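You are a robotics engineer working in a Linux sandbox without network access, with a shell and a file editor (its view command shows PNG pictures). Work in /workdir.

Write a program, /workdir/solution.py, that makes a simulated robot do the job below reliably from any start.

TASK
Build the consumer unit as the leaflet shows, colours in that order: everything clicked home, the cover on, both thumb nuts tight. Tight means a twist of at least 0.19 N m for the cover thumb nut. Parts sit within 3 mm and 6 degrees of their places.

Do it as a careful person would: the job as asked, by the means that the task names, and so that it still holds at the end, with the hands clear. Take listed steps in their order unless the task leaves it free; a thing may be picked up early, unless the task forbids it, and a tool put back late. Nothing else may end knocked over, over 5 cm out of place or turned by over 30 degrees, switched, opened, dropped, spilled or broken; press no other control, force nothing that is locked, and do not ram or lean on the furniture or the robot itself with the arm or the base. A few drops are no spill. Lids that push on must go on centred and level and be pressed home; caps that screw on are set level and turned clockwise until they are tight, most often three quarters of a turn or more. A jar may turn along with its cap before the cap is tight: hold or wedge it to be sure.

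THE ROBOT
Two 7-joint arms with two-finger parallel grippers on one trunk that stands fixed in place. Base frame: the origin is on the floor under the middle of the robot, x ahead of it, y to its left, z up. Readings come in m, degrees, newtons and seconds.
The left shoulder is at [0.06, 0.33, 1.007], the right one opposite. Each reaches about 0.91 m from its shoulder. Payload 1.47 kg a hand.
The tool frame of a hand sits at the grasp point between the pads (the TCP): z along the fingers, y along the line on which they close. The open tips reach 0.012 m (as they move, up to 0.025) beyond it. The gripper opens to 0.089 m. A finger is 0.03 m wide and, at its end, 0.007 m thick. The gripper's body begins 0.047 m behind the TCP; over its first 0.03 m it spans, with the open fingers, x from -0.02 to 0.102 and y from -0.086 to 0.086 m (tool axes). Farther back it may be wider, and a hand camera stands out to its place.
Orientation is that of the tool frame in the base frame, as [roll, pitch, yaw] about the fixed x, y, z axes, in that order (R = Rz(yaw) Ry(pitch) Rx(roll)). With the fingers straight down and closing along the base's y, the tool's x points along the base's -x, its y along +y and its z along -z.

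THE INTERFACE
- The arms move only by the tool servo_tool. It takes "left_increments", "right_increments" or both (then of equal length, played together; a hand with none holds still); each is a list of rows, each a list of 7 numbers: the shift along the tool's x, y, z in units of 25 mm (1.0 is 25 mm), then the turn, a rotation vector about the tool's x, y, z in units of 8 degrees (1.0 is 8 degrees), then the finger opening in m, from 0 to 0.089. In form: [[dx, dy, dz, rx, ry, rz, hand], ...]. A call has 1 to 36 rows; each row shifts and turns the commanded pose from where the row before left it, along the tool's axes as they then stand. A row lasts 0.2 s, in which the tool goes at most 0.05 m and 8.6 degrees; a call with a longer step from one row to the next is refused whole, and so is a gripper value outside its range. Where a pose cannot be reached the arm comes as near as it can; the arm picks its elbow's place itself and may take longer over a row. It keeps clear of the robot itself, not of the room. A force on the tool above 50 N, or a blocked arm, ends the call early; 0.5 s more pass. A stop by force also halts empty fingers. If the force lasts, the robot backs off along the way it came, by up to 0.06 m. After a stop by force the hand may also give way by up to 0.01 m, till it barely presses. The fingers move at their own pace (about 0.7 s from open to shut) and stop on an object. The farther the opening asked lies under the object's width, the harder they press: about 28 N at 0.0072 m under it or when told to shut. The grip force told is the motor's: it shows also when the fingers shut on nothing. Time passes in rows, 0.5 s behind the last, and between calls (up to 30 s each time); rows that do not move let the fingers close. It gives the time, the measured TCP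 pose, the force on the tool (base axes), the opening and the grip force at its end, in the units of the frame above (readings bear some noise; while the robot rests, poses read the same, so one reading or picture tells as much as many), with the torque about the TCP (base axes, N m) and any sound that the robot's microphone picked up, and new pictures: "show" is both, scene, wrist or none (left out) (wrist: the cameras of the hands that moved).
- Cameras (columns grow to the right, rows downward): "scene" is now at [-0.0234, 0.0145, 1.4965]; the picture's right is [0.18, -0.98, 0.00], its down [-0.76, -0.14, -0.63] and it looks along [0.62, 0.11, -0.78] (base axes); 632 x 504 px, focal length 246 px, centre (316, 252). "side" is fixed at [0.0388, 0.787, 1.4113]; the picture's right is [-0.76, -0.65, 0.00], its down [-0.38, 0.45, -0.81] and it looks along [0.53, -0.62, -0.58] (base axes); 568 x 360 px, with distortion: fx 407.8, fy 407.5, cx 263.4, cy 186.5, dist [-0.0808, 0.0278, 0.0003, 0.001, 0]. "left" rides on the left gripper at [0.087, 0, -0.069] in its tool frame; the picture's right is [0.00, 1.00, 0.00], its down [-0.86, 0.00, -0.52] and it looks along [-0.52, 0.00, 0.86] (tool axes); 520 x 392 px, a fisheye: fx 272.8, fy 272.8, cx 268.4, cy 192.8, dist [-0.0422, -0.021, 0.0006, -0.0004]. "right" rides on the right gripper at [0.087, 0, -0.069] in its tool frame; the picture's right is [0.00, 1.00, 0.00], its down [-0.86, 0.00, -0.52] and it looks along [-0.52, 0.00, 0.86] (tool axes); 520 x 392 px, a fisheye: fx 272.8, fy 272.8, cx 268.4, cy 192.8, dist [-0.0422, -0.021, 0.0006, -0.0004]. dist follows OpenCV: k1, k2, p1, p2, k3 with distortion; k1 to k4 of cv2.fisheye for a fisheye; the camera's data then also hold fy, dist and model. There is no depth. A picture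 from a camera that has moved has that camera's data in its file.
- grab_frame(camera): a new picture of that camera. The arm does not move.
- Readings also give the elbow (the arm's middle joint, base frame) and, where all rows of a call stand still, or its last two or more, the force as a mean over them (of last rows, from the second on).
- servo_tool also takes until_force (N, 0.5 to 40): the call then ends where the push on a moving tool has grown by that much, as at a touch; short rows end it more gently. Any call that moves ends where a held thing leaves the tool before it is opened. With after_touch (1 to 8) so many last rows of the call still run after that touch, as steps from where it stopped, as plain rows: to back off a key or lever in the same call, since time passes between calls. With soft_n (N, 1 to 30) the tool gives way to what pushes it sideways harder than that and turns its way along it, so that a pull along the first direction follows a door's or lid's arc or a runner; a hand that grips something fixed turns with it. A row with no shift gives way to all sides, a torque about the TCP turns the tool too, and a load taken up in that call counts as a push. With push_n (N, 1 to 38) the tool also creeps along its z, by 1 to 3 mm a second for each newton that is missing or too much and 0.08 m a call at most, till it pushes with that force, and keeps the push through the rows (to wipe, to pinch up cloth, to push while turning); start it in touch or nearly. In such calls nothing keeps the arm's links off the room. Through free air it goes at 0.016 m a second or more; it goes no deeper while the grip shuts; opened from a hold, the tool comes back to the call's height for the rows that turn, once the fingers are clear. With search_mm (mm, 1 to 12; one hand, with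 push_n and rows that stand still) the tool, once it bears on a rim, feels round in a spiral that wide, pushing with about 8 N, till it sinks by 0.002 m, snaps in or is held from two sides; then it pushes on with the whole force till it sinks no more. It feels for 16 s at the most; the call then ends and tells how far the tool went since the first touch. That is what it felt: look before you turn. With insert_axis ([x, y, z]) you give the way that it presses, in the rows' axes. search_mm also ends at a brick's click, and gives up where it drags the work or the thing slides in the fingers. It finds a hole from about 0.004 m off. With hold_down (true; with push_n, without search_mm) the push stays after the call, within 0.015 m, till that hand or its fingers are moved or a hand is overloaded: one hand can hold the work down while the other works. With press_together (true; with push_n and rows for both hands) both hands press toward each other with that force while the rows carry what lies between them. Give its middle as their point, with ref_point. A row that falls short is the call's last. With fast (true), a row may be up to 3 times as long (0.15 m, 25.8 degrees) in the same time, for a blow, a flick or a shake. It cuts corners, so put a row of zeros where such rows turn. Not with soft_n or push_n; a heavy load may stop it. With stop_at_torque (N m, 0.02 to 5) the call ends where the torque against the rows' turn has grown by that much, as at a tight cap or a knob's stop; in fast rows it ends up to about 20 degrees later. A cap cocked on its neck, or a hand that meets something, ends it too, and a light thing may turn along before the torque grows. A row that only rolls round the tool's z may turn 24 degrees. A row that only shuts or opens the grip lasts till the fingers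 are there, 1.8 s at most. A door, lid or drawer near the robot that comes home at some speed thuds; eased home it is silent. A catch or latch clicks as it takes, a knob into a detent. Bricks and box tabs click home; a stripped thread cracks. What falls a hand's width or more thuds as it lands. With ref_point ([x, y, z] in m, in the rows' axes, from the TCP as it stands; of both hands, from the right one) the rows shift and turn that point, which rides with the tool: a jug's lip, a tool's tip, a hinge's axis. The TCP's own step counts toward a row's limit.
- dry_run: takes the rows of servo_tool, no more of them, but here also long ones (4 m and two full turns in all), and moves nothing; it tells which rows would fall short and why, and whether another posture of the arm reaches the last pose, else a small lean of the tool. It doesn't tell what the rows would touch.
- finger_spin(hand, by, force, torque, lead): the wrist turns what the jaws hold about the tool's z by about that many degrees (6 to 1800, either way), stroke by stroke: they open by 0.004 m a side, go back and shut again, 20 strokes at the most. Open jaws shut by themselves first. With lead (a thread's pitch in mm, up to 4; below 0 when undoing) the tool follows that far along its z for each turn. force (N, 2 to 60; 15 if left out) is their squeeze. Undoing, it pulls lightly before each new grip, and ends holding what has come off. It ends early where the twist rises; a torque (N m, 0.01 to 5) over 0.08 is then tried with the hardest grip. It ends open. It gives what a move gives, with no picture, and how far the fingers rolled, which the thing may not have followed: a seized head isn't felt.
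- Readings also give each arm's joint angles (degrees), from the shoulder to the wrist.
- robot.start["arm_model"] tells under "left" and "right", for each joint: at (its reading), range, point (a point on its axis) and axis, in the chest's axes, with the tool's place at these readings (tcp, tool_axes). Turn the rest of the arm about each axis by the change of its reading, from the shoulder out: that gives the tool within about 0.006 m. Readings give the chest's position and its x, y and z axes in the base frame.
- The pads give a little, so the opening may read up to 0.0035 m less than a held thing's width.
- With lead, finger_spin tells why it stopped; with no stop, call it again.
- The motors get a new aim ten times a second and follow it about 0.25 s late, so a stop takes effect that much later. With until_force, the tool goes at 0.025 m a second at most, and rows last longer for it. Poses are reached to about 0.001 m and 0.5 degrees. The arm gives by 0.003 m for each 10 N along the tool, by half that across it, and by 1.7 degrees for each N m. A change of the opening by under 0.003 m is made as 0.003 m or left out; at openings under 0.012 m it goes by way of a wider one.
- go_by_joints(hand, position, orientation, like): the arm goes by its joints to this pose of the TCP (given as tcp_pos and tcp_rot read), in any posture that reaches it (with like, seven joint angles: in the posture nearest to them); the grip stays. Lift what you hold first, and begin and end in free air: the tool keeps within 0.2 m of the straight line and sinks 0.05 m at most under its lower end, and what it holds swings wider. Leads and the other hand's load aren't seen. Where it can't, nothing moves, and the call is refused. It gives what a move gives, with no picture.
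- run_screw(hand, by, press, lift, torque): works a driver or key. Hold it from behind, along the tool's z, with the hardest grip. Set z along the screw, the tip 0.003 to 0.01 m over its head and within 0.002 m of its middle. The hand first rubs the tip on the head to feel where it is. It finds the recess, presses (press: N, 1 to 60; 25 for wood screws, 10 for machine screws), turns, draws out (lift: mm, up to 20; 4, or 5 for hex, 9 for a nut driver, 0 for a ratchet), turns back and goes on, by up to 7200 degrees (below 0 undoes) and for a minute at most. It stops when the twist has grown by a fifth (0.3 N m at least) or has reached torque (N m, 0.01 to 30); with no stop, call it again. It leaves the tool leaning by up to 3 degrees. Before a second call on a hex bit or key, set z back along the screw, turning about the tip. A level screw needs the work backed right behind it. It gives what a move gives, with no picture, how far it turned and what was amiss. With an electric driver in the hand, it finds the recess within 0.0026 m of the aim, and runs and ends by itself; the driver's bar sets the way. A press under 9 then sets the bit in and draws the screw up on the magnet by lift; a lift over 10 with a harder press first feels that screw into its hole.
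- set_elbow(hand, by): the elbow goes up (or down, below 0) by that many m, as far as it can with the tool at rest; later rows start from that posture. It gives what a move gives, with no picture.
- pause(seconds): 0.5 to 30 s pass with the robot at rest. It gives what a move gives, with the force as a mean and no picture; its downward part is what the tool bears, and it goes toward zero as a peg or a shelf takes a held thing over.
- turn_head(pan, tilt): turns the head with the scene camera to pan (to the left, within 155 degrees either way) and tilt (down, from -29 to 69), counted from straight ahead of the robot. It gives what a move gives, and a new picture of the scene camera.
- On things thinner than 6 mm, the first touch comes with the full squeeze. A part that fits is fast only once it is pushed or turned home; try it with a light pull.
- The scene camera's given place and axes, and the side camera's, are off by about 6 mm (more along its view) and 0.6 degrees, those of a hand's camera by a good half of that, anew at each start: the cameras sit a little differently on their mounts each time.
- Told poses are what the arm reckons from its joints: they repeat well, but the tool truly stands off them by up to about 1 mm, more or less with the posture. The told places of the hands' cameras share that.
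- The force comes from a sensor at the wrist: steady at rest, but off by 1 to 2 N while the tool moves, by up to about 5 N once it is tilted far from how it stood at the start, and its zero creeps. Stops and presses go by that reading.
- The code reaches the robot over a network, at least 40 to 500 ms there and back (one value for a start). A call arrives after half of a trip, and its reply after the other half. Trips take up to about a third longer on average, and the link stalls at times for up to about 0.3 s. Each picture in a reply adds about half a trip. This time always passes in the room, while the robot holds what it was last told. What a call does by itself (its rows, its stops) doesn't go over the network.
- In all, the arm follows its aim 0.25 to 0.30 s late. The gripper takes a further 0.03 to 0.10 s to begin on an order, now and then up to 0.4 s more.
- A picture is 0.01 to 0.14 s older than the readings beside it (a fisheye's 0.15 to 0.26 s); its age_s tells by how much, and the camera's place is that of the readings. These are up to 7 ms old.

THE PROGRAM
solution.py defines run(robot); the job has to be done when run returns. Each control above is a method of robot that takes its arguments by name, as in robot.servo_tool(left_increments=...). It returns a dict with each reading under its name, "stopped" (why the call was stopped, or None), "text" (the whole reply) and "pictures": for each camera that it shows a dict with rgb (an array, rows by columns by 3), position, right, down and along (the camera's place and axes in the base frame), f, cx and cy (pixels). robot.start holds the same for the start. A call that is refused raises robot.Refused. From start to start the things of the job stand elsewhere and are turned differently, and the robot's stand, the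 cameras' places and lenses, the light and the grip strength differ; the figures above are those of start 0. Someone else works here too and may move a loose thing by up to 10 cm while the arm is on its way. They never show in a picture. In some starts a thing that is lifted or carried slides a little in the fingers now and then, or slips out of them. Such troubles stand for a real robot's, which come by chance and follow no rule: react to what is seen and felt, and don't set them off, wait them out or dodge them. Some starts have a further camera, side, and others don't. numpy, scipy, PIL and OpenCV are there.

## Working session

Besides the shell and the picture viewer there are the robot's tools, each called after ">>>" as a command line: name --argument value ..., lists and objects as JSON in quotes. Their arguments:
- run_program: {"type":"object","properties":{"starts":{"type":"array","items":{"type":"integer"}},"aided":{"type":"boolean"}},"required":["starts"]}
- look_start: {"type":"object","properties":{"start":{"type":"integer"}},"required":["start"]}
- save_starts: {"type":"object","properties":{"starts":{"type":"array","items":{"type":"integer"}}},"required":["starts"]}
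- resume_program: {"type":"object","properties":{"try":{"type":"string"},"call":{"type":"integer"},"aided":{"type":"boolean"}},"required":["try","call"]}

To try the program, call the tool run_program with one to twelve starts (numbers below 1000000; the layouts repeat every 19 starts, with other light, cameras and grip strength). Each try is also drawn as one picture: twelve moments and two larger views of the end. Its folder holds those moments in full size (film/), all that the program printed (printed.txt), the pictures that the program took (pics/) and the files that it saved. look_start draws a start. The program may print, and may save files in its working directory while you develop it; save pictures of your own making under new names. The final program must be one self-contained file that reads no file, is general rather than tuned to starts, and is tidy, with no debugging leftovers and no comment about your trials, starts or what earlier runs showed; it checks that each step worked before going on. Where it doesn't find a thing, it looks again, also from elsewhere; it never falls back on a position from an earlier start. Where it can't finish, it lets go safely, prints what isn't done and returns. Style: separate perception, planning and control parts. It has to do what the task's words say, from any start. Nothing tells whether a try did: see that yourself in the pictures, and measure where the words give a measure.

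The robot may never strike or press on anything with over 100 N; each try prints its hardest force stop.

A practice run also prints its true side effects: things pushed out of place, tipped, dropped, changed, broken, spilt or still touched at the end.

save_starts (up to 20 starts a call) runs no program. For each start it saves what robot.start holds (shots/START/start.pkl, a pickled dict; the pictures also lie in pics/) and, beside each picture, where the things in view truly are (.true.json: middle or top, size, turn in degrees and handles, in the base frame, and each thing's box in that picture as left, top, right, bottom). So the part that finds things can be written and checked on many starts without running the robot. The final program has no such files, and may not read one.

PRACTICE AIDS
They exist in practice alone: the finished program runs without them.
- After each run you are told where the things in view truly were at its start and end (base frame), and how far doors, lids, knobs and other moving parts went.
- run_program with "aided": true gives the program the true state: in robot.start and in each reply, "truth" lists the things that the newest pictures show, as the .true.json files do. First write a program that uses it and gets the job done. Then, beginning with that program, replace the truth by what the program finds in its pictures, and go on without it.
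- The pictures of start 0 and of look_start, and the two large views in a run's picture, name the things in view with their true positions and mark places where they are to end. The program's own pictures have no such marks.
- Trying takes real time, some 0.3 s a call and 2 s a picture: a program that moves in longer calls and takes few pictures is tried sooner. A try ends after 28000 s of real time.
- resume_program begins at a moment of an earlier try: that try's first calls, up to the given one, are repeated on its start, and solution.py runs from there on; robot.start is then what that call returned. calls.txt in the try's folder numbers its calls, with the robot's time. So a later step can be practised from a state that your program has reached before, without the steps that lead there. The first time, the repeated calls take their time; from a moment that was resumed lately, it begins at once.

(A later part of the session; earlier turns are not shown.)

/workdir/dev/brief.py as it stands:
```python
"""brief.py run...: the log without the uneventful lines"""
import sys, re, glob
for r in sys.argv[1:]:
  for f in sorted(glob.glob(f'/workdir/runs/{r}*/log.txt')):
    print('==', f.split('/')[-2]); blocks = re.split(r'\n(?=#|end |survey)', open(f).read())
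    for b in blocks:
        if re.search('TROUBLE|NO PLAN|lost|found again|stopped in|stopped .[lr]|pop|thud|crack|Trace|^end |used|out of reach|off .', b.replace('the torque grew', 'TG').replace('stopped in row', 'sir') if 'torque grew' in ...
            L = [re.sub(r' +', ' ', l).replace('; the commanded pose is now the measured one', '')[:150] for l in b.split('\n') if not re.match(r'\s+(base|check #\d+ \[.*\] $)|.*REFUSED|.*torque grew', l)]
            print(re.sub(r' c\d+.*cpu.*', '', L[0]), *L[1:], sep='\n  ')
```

>>> run_program --starts '[38,39,40,41,42,43,44,45,46,47,48,49]' --aided true

```text
start 38: the program ran to its end; ended at 1729 s after 825 calls; force stops 0; side effects: none; picture: runs/025_start38/film.png
truly, at the start (base frame, m): consumer unit cover middle [0.676, 0.468, 0.761], turned -16.0 degrees; main switch module middle [0.856, -0.231, 0.758], turned 140.0 degrees; surge module middle [0.746, -0.321, 0.749], turned -78.0 degrees; earth leakage module middle [0.598, -0.272, 0.758], turned -102.0 degrees; purple breaker middle [0.654, -0.14, 0.778], turned -91.0 degrees; purple breaker middle [0.598, -0.038, 0.778], turned -103.0 degrees; blue breaker middle [0.769, -0.136, 0.778], turned -99.0 degrees; yellow breaker middle [0.705, -0.194, 0.778], turned -99.0 degrees; green breaker middle [0.585, -0.102, 0.778], turned -95.0 degrees; green breaker middle [0.535, -0.146, 0.778], turned -89.0 degrees; neutral bar middle [0.558, 0.076, 0.747], turned -169.0 degrees; earth bar middle [0.524, 0.243, 0.747], turned -156.0 degrees; cable grommet middle [0.51, -0.212, 0.751], turned -174.0 degrees; cable grommet middle [0.502, 0.157, 0.751], turned 69.0 degrees; blanking plate middle [0.649, -0.352, 0.75], turned 117.0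 degrees; cover thumb nut middle [0.458, 0.388, 0.747], turned 21.0 degrees
truly, at the end (base frame, m): consumer unit cover middle [0.695, 0.135, 0.788], turned -90.0 degrees; main switch module middle [0.683, 0.234, 0.793], turned -90.0 degrees; surge module middle [0.683, 0.206, 0.788], turned -90.0 degrees; earth leakage module middle [0.683, 0.18, 0.793], turned -90.0 degrees; purple breaker middle [0.683, 0.135, 0.793], turned -90.0 degrees; purple breaker middle [0.683, 0.153, 0.793], turned -90.0 degrees; blue breaker middle [0.683, 0.117, 0.793], turned -90.0 degrees; yellow breaker middle [0.683, 0.099, 0.793], turned -90.0 degrees; green breaker middle [0.683, 0.063, 0.793], turned -90.0 degrees; green breaker middle [0.683, 0.081, 0.793], turned -90.0 degrees; neutral bar middle [0.757, 0.213, 0.76], turned -90.0 degrees; earth bar middle [0.757, 0.107, 0.76], turned 90.0 degrees; cable grommet middle [0.62, 0.095, 0.752], turned 142.0 degrees; cable grommet middle [0.62, 0.165, 0.752], turned 69.0 degrees; blanking plate middle [0.684, 0.027, 0.811], turned -90.0 degrees; cover thumb nut middle [0.623, 0.255, 0.816], turned -13.0 degrees

start 39: the program ran to its end; ended at 2046 s after 823 calls; force stops 0; side effects: none; picture: runs/025_start39/film.png
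truly, at the start (base frame, m): consumer unit cover middle [0.638, 0.415, 0.761], turned -82.0 degrees; main switch module middle [0.822, -0.086, 0.778], turned 155.0 degrees; surge module middle [0.836, -0.312, 0.749], turned -57.0 degrees; earth leakage module middle [0.631, -0.409, 0.758], turned 79.0 degrees; purple breaker middle [0.639, -0.232, 0.778], turned -100.0 degrees; purple breaker middle [0.522, -0.194, 0.778], turned -74.0 degrees; blue breaker middle [0.808, -0.198, 0.778], turned -109.0 degrees; yellow breaker middle [0.699, -0.286, 0.778], turned -97.0 degrees; green breaker middle [0.645, -0.189, 0.778], turned -93.0 degrees; green breaker middle [0.585, -0.281, 0.778], turned -87.0 degrees; neutral bar middle [0.51, -0.018, 0.747], turned -76.0 degrees; earth bar middle [0.707, -0.142, 0.747], turned -168.0 degrees; cable grommet middle [0.721, -0.211, 0.751], turned -102.0 degrees; cable grommet middle [0.749, -0.348, 0.751], turned -109.0 degrees; blanking plate middle [0.742, -0.432, 0.75], turned -39.0 degrees; cover thumb nut middle [0.469, 0.067, 0.747], turned 131.0 degrees
truly, at the end (base frame, m): consumer unit cover middle [0.695, 0.035, 0.788], turned -90.0 degrees; main switch module middle [0.683, 0.134, 0.793], turned -90.0 degrees; surge module middle [0.683, 0.107, 0.788], turned -90.0 degrees; earth leakage module middle [0.683, 0.08, 0.792], turned -90.0 degrees; purple breaker middle [0.683, 0.053, 0.793], turned -90.0 degrees; purple breaker middle [0.683, 0.035, 0.793], turned -90.0 degrees; blue breaker middle [0.683, 0.018, 0.793], turned -90.0 degrees; yellow breaker middle [0.683, 0.0, 0.793], turned -90.0 degrees; green breaker middle [0.683, -0.019, 0.793], turned -90.0 degrees; green breaker middle [0.683, -0.037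, 0.793], turned -90.0 degrees; neutral bar middle [0.757, 0.113, 0.76], turned 90.0 degrees; earth bar middle [0.757, 0.007, 0.76], turned 90.0 degrees; cable grommet middle [0.62, -0.005, 0.752], turned -132.0 degrees; cable grommet middle [0.62, 0.065, 0.752], turned -4.0 degrees; blanking plate middle [0.684, -0.055, 0.811], turned 90.0 degrees; cover thumb nut middle [0.623, 0.155, 0.816], turned 113.0 degrees

start 40: the program ran to its end; ended at 1833 s after 761 calls; force stops 0; side effects: none; picture: runs/025_start40/film.png
truly, at the start (base frame, m): consumer unit cover middle [0.667, 0.457, 0.761], turned 179.0 degrees; main switch module middle [0.774, -0.162, 0.758], turned -179.0 degrees; surge module middle [0.713, -0.355, 0.749], turned 2.0 degrees; earth leakage module middle [0.831, -0.416, 0.758], turned -113.0 degrees; purple breaker middle [0.636, -0.233, 0.778], turned -86.0 degrees; purple breaker middle [0.513, -0.189, 0.778], turned -68.0 degrees; blue breaker middle [0.763, -0.23, 0.778], turned -93.0 degrees; yellow breaker middle [0.716, -0.282, 0.778], turned -90.0 degrees; green breaker middle [0.614, -0.173, 0.778], turned -108.0 degrees; green breaker middle [0.526, -0.24, 0.778], turned -90.0 degrees; neutral bar middle [0.518, 0.086, 0.747], turned 169.0 degrees; earth bar middle [0.503, -0.056, 0.747], turned -9.0 degrees; cable grommet middle [0.588, 0.2, 0.751], turned -145.0 degrees; cable grommet middle [0.507, -0.36, 0.751], turned 148.0 degrees; blanking plate middle [0.497, -0.299, 0.75], turned -116.0 degrees; cover thumb nut middle [0.781, 0.28, 0.747], turned -99.0 degrees
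truly, at the end (base frame, m): consumer unit cover middle [0.696, 0.036, 0.788], turned -90.0 degrees; main switch module middle [0.683, 0.134, 0.793], turned -90.0 degrees; surge module middle [0.683, 0.107, 0.788], turned -90.0 degrees; earth leakage module middle [0.683, 0.08, 0.793], turned -90.0 degrees; purple breaker middle [0.683, 0.053, 0.793], turned -90.0 degrees; purple breaker middle [0.683, 0.036, 0.793], turned -90.0 degrees; blue breaker middle [0.683, 0.018, 0.793], turned -90.0 degrees; yellow breaker middle [0.683, 0.0, 0.793], turned -90.0 degrees; green breaker middle [0.683, -0.036, 0.793], turned -90.0 degrees; green breaker middle [0.683, -0.018, 0.793], turned -90.0 degrees; neutral bar middle [0.757, 0.113, 0.76], turned 90.0 degrees; earth bar middle [0.757, 0.007, 0.76], turned 90.0 degrees; cable grommet middle [0.62, 0.065, 0.752], turned -85.0 degrees; cable grommet middle [0.62, -0.005, 0.752], turned 148.0 degrees; blanking plate middle [0.684, -0.054, 0.811], turned -90.0 degrees; cover thumb nut middle [0.761, -0.085, 0.816], turned -53.0 degrees

start 41: the program ran to its end; ended at 1854 s after 837 calls; force stops 0; side effects: none; picture: runs/025_start41/film.png
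truly, at the start (base frame, m): consumer unit cover middle [0.67, 0.416, 0.761], turned 5.0 degrees; main switch module middle [0.817, 0.01, 0.778], turned -12.0 degrees; surge module middle [0.605, -0.36, 0.749], turned 156.0 degrees; earth leakage module middle [0.467, -0.304, 0.758], turned 80.0 degrees; purple breaker middle [0.629, -0.184, 0.778], turned -101.0 degrees; purple breaker middle [0.541, -0.14, 0.778], turned -92.0 degrees; blue breaker middle [0.806, -0.17, 0.778], turned -102.0 degrees; yellow breaker middle [0.662, -0.241, 0.778], turned -113.0 degrees; green breaker middle [0.706, -0.126, 0.778], turned -78.0 degrees; green breaker middle [0.521, -0.204, 0.778], turned -85.0 degrees; neutral bar middle [0.484, 0.229, 0.747], turned -69.0 degrees; earth bar middle [0.781, 0.263, 0.747], turned -17.0 degrees; cable grommet middle [0.534, -0.094, 0.751], turned -158.0 degrees; cable grommet middle [0.532, 0.155, 0.751], turned -77.0 degrees; blanking plate middle [0.786, -0.343, 0.75], turned 42.0 degrees; cover thumb nut middle [0.525, 0.077, 0.747], turned 117.0 degrees
truly, at the end (base frame, m): consumer unit cover middle [0.696, 0.086, 0.788], turned -90.0 degrees; main switch module middle [0.683, 0.184, 0.793], turned -91.0 degrees; surge module middle [0.683, 0.157, 0.788], turned -90.0 degrees; earth leakage module middle [0.683, 0.13, 0.793], turned -90.0 degrees; purple breaker middle [0.683, 0.086, 0.793], turned -90.0 degrees; purple breaker middle [0.683, 0.103, 0.793], turned -90.0 degrees; blue breaker middle [0.683, 0.068, 0.793], turned -90.0 degrees; yellow breaker middle [0.683, 0.05, 0.793], turned -90.0 degrees; green breaker middle [0.683, 0.014, 0.793], turned -90.0 degrees; green breaker middle [0.683, 0.032, 0.793],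 turned -90.0 degrees; neutral bar middle [0.757, 0.163, 0.76], turned 90.0 degrees; earth bar middle [0.757, 0.057, 0.76], turned 90.0 degrees; cable grommet middle [0.62, 0.045, 0.752], turned -68.0 degrees; cable grommet middle [0.62, 0.115, 0.752], turned -77.0 degrees; blanking plate middle [0.684, -0.022, 0.811], turned 90.0 degrees; cover thumb nut middle [0.623, 0.205, 0.816], turned 88.0 degrees

start 42: the program ran to its end; ended at 1835 s after 790 calls; force stops 0; side effects: none; picture: runs/025_start42/film.png
truly, at the start (base frame, m): consumer unit cover middle [0.609, 0.296, 0.761], turned -148.0 degrees; main switch module middle [0.735, -0.228, 0.758], turned -23.0 degrees; surge module middle [0.533, -0.171, 0.774], turned 15.0 degrees; earth leakage module middle [0.673, -0.457, 0.758], turned 81.0 degrees; purple breaker middle [0.589, -0.316, 0.778], turned -88.0 degrees; purple breaker middle [0.449, -0.169, 0.778], turned -95.0 degrees; blue breaker middle [0.722, -0.343, 0.778], turned -57.0 degrees; yellow breaker middle [0.579, -0.377, 0.778], turned -102.0 degrees; green breaker middle [0.595, -0.241, 0.778], turned -85.0 degrees; green breaker middle [0.492, -0.264, 0.778], turned -94.0 degrees; neutral bar middle [0.525, -0.007, 0.747], turned 110.0 degrees; earth bar middle [0.441, 0.081, 0.747], turned -59.0 degrees; cable grommet middle [0.769, -0.075, 0.751], turned 132.0 degrees; cable grommet middle [0.779, -0.143, 0.751], turned -88.0 degrees; blanking plate middle [0.487, -0.397, 0.75], turned -172.0 degrees; cover thumb nut middle [0.426, -0.097, 0.747], turned 149.0 degrees
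truly, at the end (base frame, m): consumer unit cover middle [0.645, -0.015, 0.788], turned -90.0 degrees; main switch module middle [0.633, 0.084, 0.793], turned -90.0 degrees; surge module middle [0.633, 0.057, 0.788], turned -90.0 degrees; earth leakage module middle [0.633, 0.03, 0.793], turned -90.0 degrees; purple breaker middle [0.633, 0.003, 0.793], turned -90.0 degrees; purple breaker middle [0.633, -0.014, 0.793], turned -90.0 degrees; blue breaker middle [0.633, -0.032, 0.793], turned -90.0 degrees; yellow breaker middle [0.633, -0.05, 0.793], turned -90.0 degrees; green breaker middle [0.633, -0.068, 0.793], turned -90.0 degrees; green breaker middle [0.634, -0.087, 0.793], turned -90.0 degrees; neutral bar middle [0.707, 0.063, 0.76], turned 90.0 degrees; earth bar middle [0.707, -0.043, 0.76], turned 90.0 degrees; cable grommet middle [0.57, -0.055, 0.752], turned 119.0 degrees; cable grommet middle [0.57, 0.015, 0.752], turned -103.0 degrees; blanking plate middle [0.634, -0.123, 0.811], turned -90.0 degrees; cover thumb nut middle [0.711, -0.135, 0.816], turned -167.0 degrees

start 43: the program did not end by itself; ended at 472 s after 206 calls; force stops 0; side effects: none; picture: runs/025_start43/film.png
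truly, at the start (base frame, m): consumer unit cover middle [0.674, 0.481, 0.761], turned 42.0 degrees; main switch module middle [0.704, -0.128, 0.778], turned -6.0 degrees; surge module middle [0.752, -0.386, 0.749], turned -6.0 degrees; earth leakage module middle [0.49, -0.417, 0.758], turned -164.0 degrees; purple breaker middle [0.586, -0.18, 0.778], turned -67.0 degrees; purple breaker middle [0.475, -0.08, 0.778], turned -105.0 degrees; blue breaker middle [0.721, -0.207, 0.778], turned -76.0 degrees; yellow breaker middle [0.511, -0.238, 0.778], turned -101.0 degrees; green breaker middle [0.586, -0.111, 0.778], turned -83.0 degrees; green breaker middle [0.458, -0.16, 0.778], turned -114.0 degrees; neutral bar middle [0.444, 0.266, 0.747], turned -175.0 degrees; earth bar middle [0.528, 0.096, 0.747], turned -80.0 degrees; cable grommet middle [0.797, 0.033, 0.751], turned -118.0 degrees; cable grommet middle [0.786, -0.268, 0.751], turned 16.0 degrees; blanking plate middle [0.678, -0.267, 0.75], turned -60.0 degrees; cover thumb nut middle [0.504, 0.022, 0.747], turned 25.0 degrees
truly, at the end (base frame, m): consumer unit cover middle [0.674, 0.481, 0.761], turned 42.0 degrees; main switch module middle [0.633, 0.184, 0.793], turned -91.0 degrees; surge module middle [0.715, -0.45, 0.749], turned 105.0 degrees; earth leakage module middle [0.49, -0.417, 0.758], turned -164.0 degrees; purple breaker middle [0.586, -0.18, 0.778], turned -67.0 degrees; purple breaker middle [0.475, -0.08, 0.778], turned -105.0 degrees; blue breaker middle [0.721, -0.207, 0.778], turned -76.0 degrees; yellow breaker middle [0.511, -0.238, 0.778], turned -101.0 degrees; green breaker middle [0.586, -0.111, 0.778], turned -83.0 degrees; green breaker middle [0.458, -0.16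, 0.778], turned -114.0 degrees; neutral bar middle [0.707, 0.163, 0.76], turned 90.0 degrees; earth bar middle [0.707, 0.057, 0.76], turned 90.0 degrees; cable grommet middle [0.57, 0.045, 0.752], turned -102.0 degrees; cable grommet middle [0.57, 0.115, 0.752], turned 16.0 degrees; blanking plate middle [0.678, -0.267, 0.75], turned -60.0 degrees; cover thumb nut middle [0.504, 0.022, 0.747], turned 25.0 degrees

start 44: the program ran to its end; ended at 1828 s after 837 calls; force stops 0; side effects: none; picture: runs/025_start44/film.png
truly, at the start (base frame, m): consumer unit cover middle [0.698, 0.526, 0.761], turned -121.0 degrees; main switch module middle [0.504, -0.288, 0.758], turned -114.0 degrees; surge module middle [0.747, -0.282, 0.749], turned 112.0 degrees; earth leakage module middle [0.881, -0.118, 0.758], turned -78.0 degrees; purple breaker middle [0.628, -0.123, 0.778], turned -76.0 degrees; purple breaker middle [0.502, -0.075, 0.778], turned -74.0 degrees; blue breaker middle [0.748, -0.198, 0.778], turned -99.0 degrees; yellow breaker middle [0.643, -0.175, 0.778], turned -99.0 degrees; green breaker middle [0.655, -0.078, 0.778], turned -91.0 degrees; green breaker middle [0.522, -0.155, 0.778], turned -91.0 degrees; neutral bar middle [0.52, 0.069, 0.747], turned 155.0 degrees; earth bar middle [0.457, 0.17, 0.747], turned -119.0 degrees; cable grommet middle [0.559, -0.019, 0.751], turned 107.0 degrees; cable grommet middle [0.748, -0.1, 0.751], turned -45.0 degrees; blanking plate middle [0.641, -0.26, 0.75], turned -111.0 degrees; cover thumb nut middle [0.519, 0.253, 0.747], turned -49.0 degrees
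truly, at the end (base frame, m): consumer unit cover middle [0.696, 0.134, 0.788], turned -90.0 degrees; main switch module middle [0.683, 0.234, 0.793], turned -90.0 degrees; surge module middle [0.683, 0.206, 0.788], turned -90.0 degrees; earth leakage module middle [0.683, 0.18, 0.793], turned -90.0 degrees; purple breaker middle [0.683, 0.135, 0.793], turned -90.0 degrees; purple breaker middle [0.683, 0.153, 0.793], turned -90.0 degrees; blue breaker middle [0.683, 0.117, 0.793], turned -90.0 degrees; yellow breaker middle [0.683, 0.099, 0.793], turned -90.0 degrees; green breaker middle [0.683, 0.062, 0.793], turned -90.0 degrees; green breaker middle [0.683, 0.081, 0.793], turned -90.0 degrees; neutral bar middle [0.757, 0.213, 0.76], turned -90.0 degrees; earth bar middle [0.757, 0.107, 0.76], turned 90.0 degrees; cable grommet middle [0.62, 0.165, 0.752], turned 99.0 degrees; cable grommet middle [0.62, 0.095, 0.752], turned -59.0 degrees; blanking plate middle [0.684, 0.026, 0.811], turned -90.0 degrees; cover thumb nut middle [0.623, 0.255, 0.816], turned -62.0 degrees

start 45: the program did not end by itself; ended at 198 s after 79 calls; force stops 0; side effects: none; picture: runs/025_start45/film.png
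truly, at the start (base frame, m): consumer unit cover middle [0.775, 0.353, 0.761], turned 165.0 degrees; main switch module middle [0.618, -0.466, 0.758], turned -124.0 degrees; surge module middle [0.874, -0.358, 0.749], turned -74.0 degrees; earth leakage module middle [0.467, -0.368, 0.758], turned 91.0 degrees; purple breaker middle [0.597, -0.299, 0.778], turned -79.0 degrees; purple breaker middle [0.461, -0.2, 0.778], turned -119.0 degrees; blue breaker middle [0.702, -0.303, 0.778], turned -90.0 degrees; yellow breaker middle [0.599, -0.372, 0.778], turned -88.0 degrees; green breaker middle [0.572, -0.233, 0.778], turned -95.0 degrees; green breaker middle [0.472, -0.286, 0.778], turned -80.0 degrees; neutral bar middle [0.504, 0.086, 0.747], turned 104.0 degrees; earth bar middle [0.478, -0.016, 0.747], turned -146.0 degrees; cable grommet middle [0.665, -0.241, 0.751], turned 178.0 degrees; cable grommet middle [0.506, -0.528, 0.751], turned -179.0 degrees; blanking plate middle [0.747, -0.368, 0.75], turned -69.0 degrees; cover thumb nut middle [0.476, 0.251, 0.747], turned -88.0 degrees
truly, at the end (base frame, m): consumer unit cover middle [0.775, 0.353, 0.761], turned 165.0 degrees; main switch module middle [0.618, -0.466, 0.758], turned -124.0 degrees; surge module middle [0.874, -0.358, 0.749], turned -74.0 degrees; earth leakage module middle [0.467, -0.368, 0.758], turned 91.0 degrees; purple breaker middle [0.597, -0.299, 0.778], turned -79.0 degrees; purple breaker middle [0.461, -0.2, 0.778], turned -119.0 degrees; blue breaker middle [0.702, -0.303, 0.778], turned -90.0 degrees; yellow breaker middle [0.599, -0.372, 0.778], turned -88.0 degrees; green breaker middle [0.572, -0.233, 0.778], turned -95.0 degrees; green breaker middle [0.472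, -0.286, 0.778], turned -80.0 degrees; neutral bar middle [0.504, 0.086, 0.747], turned 104.0 degrees; earth bar middle [0.478, -0.016, 0.747], turned -146.0 degrees; cable grommet middle [0.57, 0.015, 0.752], turned 119.0 degrees; cable grommet middle [0.57, -0.055, 0.752], turned -179.0 degrees; blanking plate middle [0.747, -0.368, 0.75], turned -69.0 degrees; cover thumb nut middle [0.476, 0.251, 0.747], turned -88.0 degrees

start 46: the program did not end by itself; ended at 212 s after 92 calls; force stops 0; side effects: none; picture: runs/025_start46/film.png
truly, at the start (base frame, m): consumer unit cover middle [0.75, 0.39, 0.761], turned 3.0 degrees; main switch module middle [0.595, -0.552, 0.758], turned -79.0 degrees; surge module middle [0.801, -0.381, 0.749], turned 2.0 degrees; earth leakage module middle [0.671, -0.384, 0.758], turned 155.0 degrees; purple breaker middle [0.584, -0.277, 0.778], turned -90.0 degrees; purple breaker middle [0.478, -0.159, 0.778], turned -104.0 degrees; blue breaker middle [0.728, -0.289, 0.778], turned -81.0 degrees; yellow breaker middle [0.586, -0.351, 0.778], turned -98.0 degrees; green breaker middle [0.606, -0.236, 0.778], turned -97.0 degrees; green breaker middle [0.481, -0.211, 0.778], turned -78.0 degrees; neutral bar middle [0.669, 0.234, 0.747], turned -172.0 degrees; earth bar middle [0.524, 0.143, 0.747], turned -86.0 degrees; cable grommet middle [0.456, 0.118, 0.751], turned 87.0 degrees; cable grommet middle [0.759, -0.02, 0.751], turned 57.0 degrees; blanking plate middle [0.449, -0.373, 0.75], turned -35.0 degrees; cover thumb nut middle [0.509, -0.352, 0.747], turned -158.0 degrees
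truly, at the end (base frame, m): consumer unit cover middle [0.75, 0.39, 0.761], turned 3.0 degrees; main switch module middle [0.595, -0.552, 0.758], turned -79.0 degrees; surge module middle [0.801, -0.381, 0.749], turned 2.0 degrees; earth leakage module middle [0.671, -0.384, 0.758], turned 155.0 degrees; purple breaker middle [0.584, -0.277, 0.778], turned -90.0 degrees; purple breaker middle [0.478, -0.159, 0.778], turned -104.0 degrees; blue breaker middle [0.728, -0.289, 0.778], turned -81.0 degrees; yellow breaker middle [0.586, -0.351, 0.778], turned -98.0 degrees; green breaker middle [0.606, -0.236, 0.778], turned -97.0 degrees; green breaker middle [0.481, -0.211, 0.778], turned -78.0 degrees; neutral bar middle [0.669, 0.234, 0.747], turned -172.0 degrees; earth bar middle [0.524, 0.143, 0.747], turned -86.0 degrees; cable grommet middle [0.57, 0.015, 0.752], turned 86.0 degrees; cable grommet middle [0.57, -0.055, 0.752], turned -34.0 degrees; blanking plate middle [0.449, -0.373, 0.75], turned -35.0 degrees; cover thumb nut middle [0.509, -0.352, 0.747], turned -158.0 degrees

start 47: the program ran to its end; ended at 1717 s after 627 calls; force stops 0; side effects: cu2 rcd on the floor; picture: runs/025_start47/film.png
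truly, at the start (base frame, m): consumer unit cover middle [0.72, 0.411, 0.761], turned -15.0 degrees; main switch module middle [0.854, -0.353, 0.758], turned 169.0 degrees; surge module middle [0.67, -0.49, 0.749], turned -47.0 degrees; earth leakage module middle [0.677, -0.371, 0.758], turned -14.0 degrees; purple breaker middle [0.635, -0.257, 0.778], turned -91.0 degrees; purple breaker middle [0.506, -0.181, 0.778], turned -95.0 degrees; blue breaker middle [0.761, -0.208, 0.778], turned -86.0 degrees; yellow breaker middle [0.676, -0.297, 0.778], turned -92.0 degrees; green breaker middle [0.633, -0.201, 0.778], turned -69.0 degrees; green breaker middle [0.509, -0.22, 0.778], turned -90.0 degrees; neutral bar middle [0.63, 0.25, 0.747], turned 176.0 degrees; earth bar middle [0.501, 0.071, 0.747], turned 95.0 degrees; cable grommet middle [0.515, 0.183, 0.751], turned 176.0 degrees; cable grommet middle [0.488, -0.352, 0.751], turned 141.0 degrees; blanking plate middle [0.516, -0.099, 0.75], turned -16.0 degrees; cover thumb nut middle [0.554, -0.021, 0.747], turned 131.0 degrees
truly, at the end (base frame, m): consumer unit cover middle [0.72, 0.411, 0.761], turned -15.0 degrees; main switch module middle [0.683, 0.134, 0.794], turned -90.0 degrees; surge module middle [0.683, 0.106, 0.788], turned -90.0 degrees; earth leakage module middle [-0.189, 0.594, 0.018], turned 63.0 degrees; purple breaker middle [0.635, -0.257, 0.778], turned -91.0 degrees; purple breaker middle [0.506, -0.181, 0.778], turned -95.0 degrees; blue breaker middle [0.761, -0.208, 0.778], turned -86.0 degrees; yellow breaker middle [0.676, -0.297, 0.778], turned -92.0 degrees; green breaker middle [0.633, -0.201, 0.778], turned -69.0 degrees; green breaker middle [0.509, -0.22, 0.778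], turned -90.0 degrees; neutral bar middle [0.757, 0.113, 0.76], turned -90.0 degrees; earth bar middle [0.757, 0.007, 0.76], turned 90.0 degrees; cable grommet middle [0.62, 0.065, 0.752], turned 173.0 degrees; cable grommet middle [0.62, -0.005, 0.752], turned 142.0 degrees; blanking plate middle [0.516, -0.099, 0.75], turned -16.0 degrees; cover thumb nut middle [0.554, -0.021, 0.747], turned 131.0 degrees
Stopped, as the earth leakage module could not be brought to its place. Not fitted: earth leakage module, purple breaker, purple breaker, blue breaker, yellow breaker, green breaker, green breaker, cover, thumb nut, thumb nut, blanking plate, blanking plate

start 48: the program did not end by itself; ended at 425 s after 193 calls; force stops 0; side effects: none; picture: runs/025_start48/film.png
truly, at the start (base frame, m): consumer unit cover middle [0.591, 0.383, 0.761], turned 98.0 degrees; main switch module middle [0.73, -0.251, 0.778], turned -83.0 degrees; surge module middle [0.869, -0.331, 0.749], turned -104.0 degrees; earth leakage module middle [0.492, -0.475, 0.758], turned -70.0 degrees; purple breaker middle [0.604, -0.312, 0.778], turned -91.0 degrees; purple breaker middle [0.453, -0.135, 0.778], turned -78.0 degrees; blue breaker middle [0.763, -0.319, 0.778], turned -101.0 degrees; yellow breaker middle [0.587, -0.393, 0.778], turned -83.0 degrees; green breaker middle [0.584, -0.201, 0.778], turned -95.0 degrees; green breaker middle [0.577, -0.264, 0.778], turned -76.0 degrees; neutral bar middle [0.504, 0.079, 0.747], turned -1.0 degrees; earth bar middle [0.765, 0.042, 0.747], turned -106.0 degrees; cable grommet middle [0.73, -0.182, 0.751], turned 36.0 degrees; cable grommet middle [0.414, -0.249, 0.751], turned 172.0 degrees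; blanking plate middle [0.733, -0.382, 0.75], turned 133.0 degrees; cover thumb nut middle [0.488, -0.251, 0.747], turned 117.0 degrees
truly, at the end (base frame, m): consumer unit cover middle [0.591, 0.383, 0.761], turned 98.0 degrees; main switch module middle [0.633, 0.084, 0.793], turned -90.0 degrees; surge module middle [0.869, -0.331, 0.749], turned -104.0 degrees; earth leakage module middle [0.492, -0.475, 0.758], turned -70.0 degrees; purple breaker middle [0.604, -0.312, 0.778], turned -91.0 degrees; purple breaker middle [0.453, -0.135, 0.778], turned -78.0 degrees; blue breaker middle [0.763, -0.319, 0.778], turned -101.0 degrees; yellow breaker middle [0.587, -0.393, 0.778], turned -83.0 degrees; green breaker middle [0.584, -0.201, 0.778], turned -95.0 degrees; green breaker middle [0.577, -0.264, 0.778], turned -76.0 degrees; neutral bar middle [0.707, 0.063, 0.76], turned 90.0 degrees; earth bar middle [0.707, -0.043, 0.76], turned 90.0 degrees; cable grommet middle [0.57, 0.015, 0.752], turned 126.0 degrees; cable grommet middle [0.57, -0.055, 0.752], turned -8.0 degrees; blanking plate middle [0.733, -0.382, 0.75], turned 133.0 degrees; cover thumb nut middle [0.488, -0.251, 0.747], turned 117.0 degrees

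start 49: the program did not end by itself; ended at 554 s after 243 calls; force stops 0; side effects: none; picture: runs/025_start49/film.png
truly, at the start (base frame, m): consumer unit cover middle [0.768, 0.386, 0.761], turned 70.0 degrees; main switch module middle [0.865, -0.337, 0.758], turned -63.0 degrees; surge module middle [0.496, -0.43, 0.749], turned 31.0 degrees; earth leakage module middle [0.606, -0.396, 0.758], turned 101.0 degrees; purple breaker middle [0.628, -0.285, 0.778], turned -73.0 degrees; purple breaker middle [0.521, -0.244, 0.778], turned -74.0 degrees; blue breaker middle [0.759, -0.227, 0.778], turned -102.0 degrees; yellow breaker middle [0.739, -0.333, 0.778], turned -114.0 degrees; green breaker middle [0.653, -0.212, 0.778], turned -89.0 degrees; green breaker middle [0.52, -0.305, 0.778], turned -104.0 degrees; neutral bar middle [0.815, -0.134, 0.747], turned -109.0 degrees; earth bar middle [0.523, -0.082, 0.747], turned 114.0 degrees; cable grommet middle [0.552, -0.189, 0.751], turned 72.0 degrees; cable grommet middle [0.583, -0.492, 0.751], turned 66.0 degrees; blanking plate middle [0.848, -0.441, 0.75], turned 111.0 degrees; cover thumb nut middle [0.594, 0.221, 0.747], turned 103.0 degrees
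truly, at the end (base frame, m): consumer unit cover middle [0.768, 0.386, 0.761], turned 70.0 degrees; main switch module middle [0.683, 0.084, 0.793], turned -90.0 degrees; surge module middle [0.496, -0.43, 0.749], turned 31.0 degrees; earth leakage module middle [0.606, -0.396, 0.758], turned 101.0 degrees; purple breaker middle [0.628, -0.285, 0.778], turned -73.0 degrees; purple breaker middle [0.521, -0.244, 0.778], turned -74.0 degrees; blue breaker middle [0.63, -0.541, 0.778], turned -120.0 degrees; yellow breaker middle [0.739, -0.333, 0.778], turned -114.0 degrees; green breaker middle [0.653, -0.212, 0.778], turned -89.0 degrees; green breaker middle [0.52, -0.305, 0.778], turned -104.0 degrees; neutral bar middle [0.757, 0.063, 0.76], turned 90.0 degrees; earth bar middle [0.757, -0.043, 0.76], turned 90.0 degrees; cable grommet middle [0.62, 0.015, 0.752], turned 29.0 degrees; cable grommet middle [0.62, -0.055, 0.752], turned 66.0 degrees; blanking plate middle [0.848, -0.441, 0.75], turned 111.0 degrees; cover thumb nut middle [0.594, 0.221, 0.747], turned 103.0 degrees
```

```bash
cd /workdir; for s in 43 45 46 48 49; do echo "== $s"; ls runs/025_start$s; tail -4 runs/025_start$s/log.txt | cut -c1-200; cat runs/025_start$s/printed.txt | tail -5; tail -2 runs/025_start$s/calls.txt | cut -c1-200; done; free -m; nproc
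```

```text
== 43
calls.txt
film
film.png
log.txt
pics
printed.txt
solution.py
#185 t426 surge module r1 [ 718. -385.] right w82 lean 0/0 roll 3/101 -> [ 725. -489.] tip [ 7.3  0.  32.2] c18.8 cpu7.9
   check #192 [  0.    0.1   0.   -0.    0.3 180. ] 
#192 t445 surge module r2 [ 718. -385.] right w82 lean 0/0 roll 3/116 -> [ 724. -483.] tip [-6.9  0.  32.2] c17.1 cpu4.9
   check #195 [-0. -0. -0. -0. -0. -0.] 
204 470.6 s servo_tool
205 471.8 s servo_tool
== 45
calls.txt
film
film.png
log.txt
pics
printed.txt
solution.py
   inhand [-0.7 -0.1 -0.6  0.   0.6 -0. ] [ 1. 47.] used true [ 1.4 -1.2 -0.8] 0
   base #73 [-0.3 -0.1  0. ] [644.3 -13.9]
     feel 14 True [ 0.9  0.6 -0.4] CLICK gap 26.8
     feel 39.0 True [ 0.8  1.8 -3.2] CLICK gap 26.8
78 197.0 s servo_tool
79 198.2 s servo_tool
== 46
calls.txt
film
film.png
log.txt
pics
printed.txt
solution.py
   inhand [-0.8 -0.  -0.4  0.   1.6  0. ] [ 1. 39.]  true [ 1.2 -0.1  0.6] 0
   base #86 [-1.6  0.3  0.1] [644.8 -15.3]
     feel 14 True [-0.1  0.8  0.3] CLICK gap 26.3
     feel 39.0 True [-0.1  2.  -2.7] CLICK gap 26.3
91 210.8 s servo_tool
92 212.0 s servo_tool
== 48
calls.txt
film
film.png
log.txt
pics
printed.txt
solution.py
   inhand [ 0.3 -0.5 -0.2 -0.6  0.3  0. ] [  1. 204.]  true [ 0.7 -1.3  0.2] 0
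   base #187 [-0.2  0.1 -0. ] [644.8 -13.8]
     feel 14 True [-0.1  0.5  0.6]  gap 44.8
     feel 39.0 True [-0.   0.2 -0.6] CLICK gap 44.8
191 424.1 s servo_tool
192 425.2 s servo_tool
== 49
calls.txt
film
film.png
log.txt
pics
printed.txt
solution.py
   inhand [-0.1 -0.8  0.6 -0.6  0.7 -0.2] [  0.9 170. ]  true [-0.7 -0.7  0.3] 0
   base #237 [ 1.5  0.7 -0.1] [695.4 -15.1]
     feel 14 True [-0.5 -0.1  0.9]  gap 44.7
     feel 39.0 True [-1.1 -0.3 -0.6] CLICK gap 44.7
239 552.1 s servo_tool
240 554.1 s servo_tool
               total        used        free      shared  buff/cache   available
Mem:            3984         360        3647          13         201        3624
Swap:              0           0           0
2
```

```bash
cd /workdir && python dev/brief.py 025_start47 | cut -c1-220 | head -90
```

```text
== 025_start47
#43 t97 cable grommet r0 [515. 184.] left w27 lean 0/0 roll 18/25 FINAL tip [4.1 0. 9.2]
   TROUBLE in pick_up the fingers did not close on the part
   fallen #60 0.40 [560.4 252.5 752.1] [0.0, 0.0, 1.0]
   fallen #69 0.76 [561. 252.3 751. ] [0.0, 0.0, 1.0]
   found again #69 cable grommet [514.5 183.4] -> [561. 252.3 751. ] 0 flat [-0. -0.3 0. ] 0
#135 t351 neutral bar r0 [540. 255.] left w80 lean 10/10 roll -9/20 FINAL tip [-0. -0.2 9.4]
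   inhand [ 0.9 -0.6 -0.6 -0. 0.6 -0.2] [ 0.9 294. ] true [-0.2 -1.1 -0.9] 0
   feel 8 True [ 0.1 -0.5 6.2] gap 80.0
   feel 8 True [0. 2.8 6.9] gap 80.0
   feel 8 True [-1.1 1.1 6.9] gap 80.0
   feel 8 True [-1.4 -0.4 6.7] gap 80.0
   feel 8 True [ 0.5 -1.2 1.9] gap 80.0
   feel 39.0 True [ 0.2 -0.1 -1.5] CLICK gap 80.0
#168 t419 earth bar r1 [490. 70.] left w24 lean 0/0 roll -54/102 -> [552. 87.] tip [-0. -4. 12.2]
   #178 go_by_joints ['stopped (left hand): the held thing left the tool']
   TROUBLE in swing stopped (left hand): the held thing left the tool
   fallen #190 0.56 [533.9 87.3 745.5] [-0.0, -1.0, 0.0]
   fallen #199 0.59 [534.4 86.7 745.7] [0.0, -1.0, 0.0]
   found again #199 earth bar [544. 78.1] -> [534.4 86.7 747. ] 1 flat [-0.4 -0.7 -0. ] 90
#215 t535 earth bar r0 [540. 90.] left w80 lean 20/20 roll 71/35 FINAL tip [ 0. 1.1 10.9]
   inhand [ 1.5 -0.7 -0.4 -0.5 -0.8 -0.1] [ 0.9 344. ] used true [-0.1 -1.2 0.6] 0
   feel 8 True [ 0.1 -0.5 3.1] gap 80.0
   feel 39.0 False [ 0.8 0.1 -2.5] CLICK gap 80.0
#248 t615 main switch r0 [540. 90.] left w45 lean 0/0 roll 27/108 FINAL tip [ 0. 0. 50.]
   inhand [ 0.5 -0.9 0.2 -0.3 0. -0. ] [ 1. 162.] used true [ 0.4 -1. 0.9] 0
   feel 14 True [0.2 0.5 0.7] gap 45.2
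   feel 39.0 True [ 0.1 0.4 -1.3] CLICK gap 44.8
#283 t703 surge module r2 [ 599. -433.] right w45 lean 60/30 roll 7/-102 FINAL tip [ 9.2 0. 51.1]
   inhand [-1.7 -0.3 -1.2 -0.2 2.1 0.8] [ 0.9 229. ] used true [-1.6 0.2 -0.8] 2
   #300 servo_tool ['heard: pop']
   feel 14 True [ 0.1 -0.5 8.5] gap 44.8
   feel 14 True [-0. 2.4 12.9] CLICK gap 44.8
   #308 servo_tool ['heard: pop']
   TROUBLE in click_home the hand does not get to its aim
   feel 5 False [ 556.4 -151.1 -52.6] gap 44.8
   feel 3 True [ 556.5 -150.1 -58.3] gap 44.8
   fallen #325 0.64 [ 576.3 -447.2 746.6] [-1.0, 0.0, -0.0]
   fallen #333 0.77 [ 574.9 -446.5 747.6] [-1.0, 0.0, -0.0]
   found again #333 surge module [ 599.3 -433.1] -> [ 574.9 -446.5 748.8] 2 flat [-1.9 0.5 0.2] 90
#348 t865 surge module r0 [540. 90.] left w45 lean 0/0 roll 27/111 FINAL tip [12.4 0. 50. ]
   inhand [ 0.4 -1.2 0.4 -0.7 0.5 -0.1] [ 1. 198.] used true [-0.2 -0.9 1.2] 0
   feel 14 True [ 0.6 -0.2 3.4] gap 45.2
   feel 39.0 False [ 1.1 0.5 -1.1] CLICK gap 45.2
#394 t981 earth leakage module r0 [540. 90.] left w45 lean 0/0 roll 27/112 FINAL tip [ 3.7 0. 50. ]
   #403 servo_tool ['stopped in row 3 (left hand): the held thing left the tool']
   TROUBLE in install stopped in row 3 (left hand): the held thing left the tool
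   fallen #414 0.36 [537.5 85.7 777.6] [-0.0, -0.0, 1.0]
   fallen #422 0.34 [538. 85.7 777.6] [-0.0, -0.0, 1.0]
   found again #422 earth leakage module [539. 90.9] -> [538. 85.7 778.5] 0 flat [-1. -0.7 -0.5] 0
#422 t1043 earth leakage module r0 [538. 86.] left w45 lean 0/0 roll 37/112 FINAL tip [ 3.7 0. 55.7]
   #431 go_by_joints ['stopped (left hand): the held thing left the tool']
   TROUBLE in swing stopped (left hand): the held thing left the tool
   #432 servo_tool ['heard: thud']
   fallen #441 0.01 [420.1 -4.3 782.9] [0.46, -0.89, 0.06]
   fallen #449 0.00 [637.8 116. 846.9] [1.0, 0.0, -0.0]
   fallen #464 0.00 [ 404.4 -110.3 780. ] [-0.73, -0.67, -0.14]
   fallen #472 0.00 [658.4 183.4 853.7] [1.0, 0.0, -0.0]
   fallen #493 0.00 [415.7 223.4 771.3] [-0.0, -1.0, 0.0]
   fallen #501 0.00 [653.8 189.4 831. ] [1.0, -0.0, 0.0]
   fallen #522 0.00 [ 366.4 -318.9 752.6] [-1.0, 0.0, 0.0]
   fallen #530 0.00 [672.3 191.5 842.8] [1.0, -0.0, 0.0]
   found again #530 earth leakage module [608.7 77.5] -> None
   fallen #537 0.00 [749.4 88.9 794.1] [0.49, -0.69, -0.53]
   fallen #545 0.00 [699.3 107. 845.5] [1.0, 0.0, 0.0]
   fallen #560 0.00 [ 403.1 -109.1 778.4] [-0.76, -0.64, -0.06]
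   fallen #568 0.00 [733.8 106.1 840. ] [1.0, -0.0, 0.0]
   fallen #589 0.00 [416.9 84.2 768.5] [-0.67, -0.06, -0.74]
   fallen #597 0.00 [600.2 43.5 780.8] [1.0, 0.0, -0.0]
   fallen #618 0.00 [ 385.2 -329.1 761.2] [-1.0, 0.0, 0.0]
   fallen #626 0.00 [728.4 151.7 843.2] [1.0, -0.0, -0.0]
   found again #626 earth leakage module False -> None
#626 NO PLAN earth leakage module
end #627 t1717 cpu 412 loose ['earth leakage module', 'purple breaker', 'purple breaker', 'blue breaker', 'yellow breaker', 'green breaker', 'green br
  
```

```bash
cd /workdir && dmesg 2>/dev/null | tail -5; cat /sys/fs/cgroup/memory.events /sys/fs/cgroup/memory.peak 2>/dev/null; grep -n -A12 '^#422' runs/025_start47/log.txt | cut -c1-200; sed -n 420,436p runs/025_start47/calls.txt; ls runs/025_start47/film runs/025_start47/pics | head -30
```

```text
100:#422 t1043 earth leakage module r0 [538.  86.] left w45 lean 0/0 roll 37/112 FINAL tip [ 3.7  0.  55.7] c3.7 cpu0.6
101-   check #426 [ 1.  -0.1  0.   0.   0.  -0.1] 
102-      #431 go_by_joints ['stopped (left hand): the held thing left the tool; the commanded pose is now the measured one']
103-   TROUBLE in swing stopped (left hand): the held thing left the tool; the commanded pose is now the measured one
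104-      #432 servo_tool ['heard: thud']
105-     fallen #441 0.01 [420.1  -4.3 782.9] [0.46, -0.89, 0.06]
106-     fallen #449 0.00 [637.8 116.  846.9] [1.0, 0.0, -0.0]
107-     fallen #464 0.00 [ 404.4 -110.3  780. ] [-0.73, -0.67, -0.14]
108-     fallen #472 0.00 [658.4 183.4 853.7] [1.0, 0.0, -0.0]
109-     fallen #493 0.00 [415.7 223.4 771.3] [-0.0, -1.0, 0.0]
110-     fallen #501 0.00 [653.8 189.4 831. ] [1.0, -0.0, 0.0]
111-     fallen #522 0.00 [ 366.4 -318.9  752.6] [-1.0, 0.0, 0.0]
112-     fallen #530 0.00 [672.3 191.5 842.8] [1.0, -0.0, 0.0]
420 1056.3 s go_by_joints
421 1058.6 s go_by_joints
422 1060.2 s servo_tool
423 1061.5 s servo_tool
424 1063.1 s go_by_joints
425 1065.8 s servo_tool
426 1067.2 s servo_tool
427 1068.8 s servo_tool
428 1070.7 s go_by_joints
429 1072.0 s servo_tool
430 1073.4 s servo_tool
431 1075.6 s go_by_joints
432 1077.1 s servo_tool
433 1078.5 s servo_tool
434 1081.3 s go_by_joints
435 1083.4 s servo_tool
436 1086.0 s go_by_joints
runs/025_start47/film:
00_0s.png
01_34s.png
02_79s.png
03_155s.png
04_265s.png
05_380s.png
06_594s.png
07_816s.png
08_1010s.png
09_1189s.png
10_1499s.png
11_1717s.png

runs/025_start47/pics:
000_left.json
000_left.png
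000_right.json
000_right.png
000_scene.json
000_scene.png
000_side.json
000_side.png
008_left.json
008_left.png
011_left.json
011_left.png
013_left.json
013_left.png
016_left.json
```

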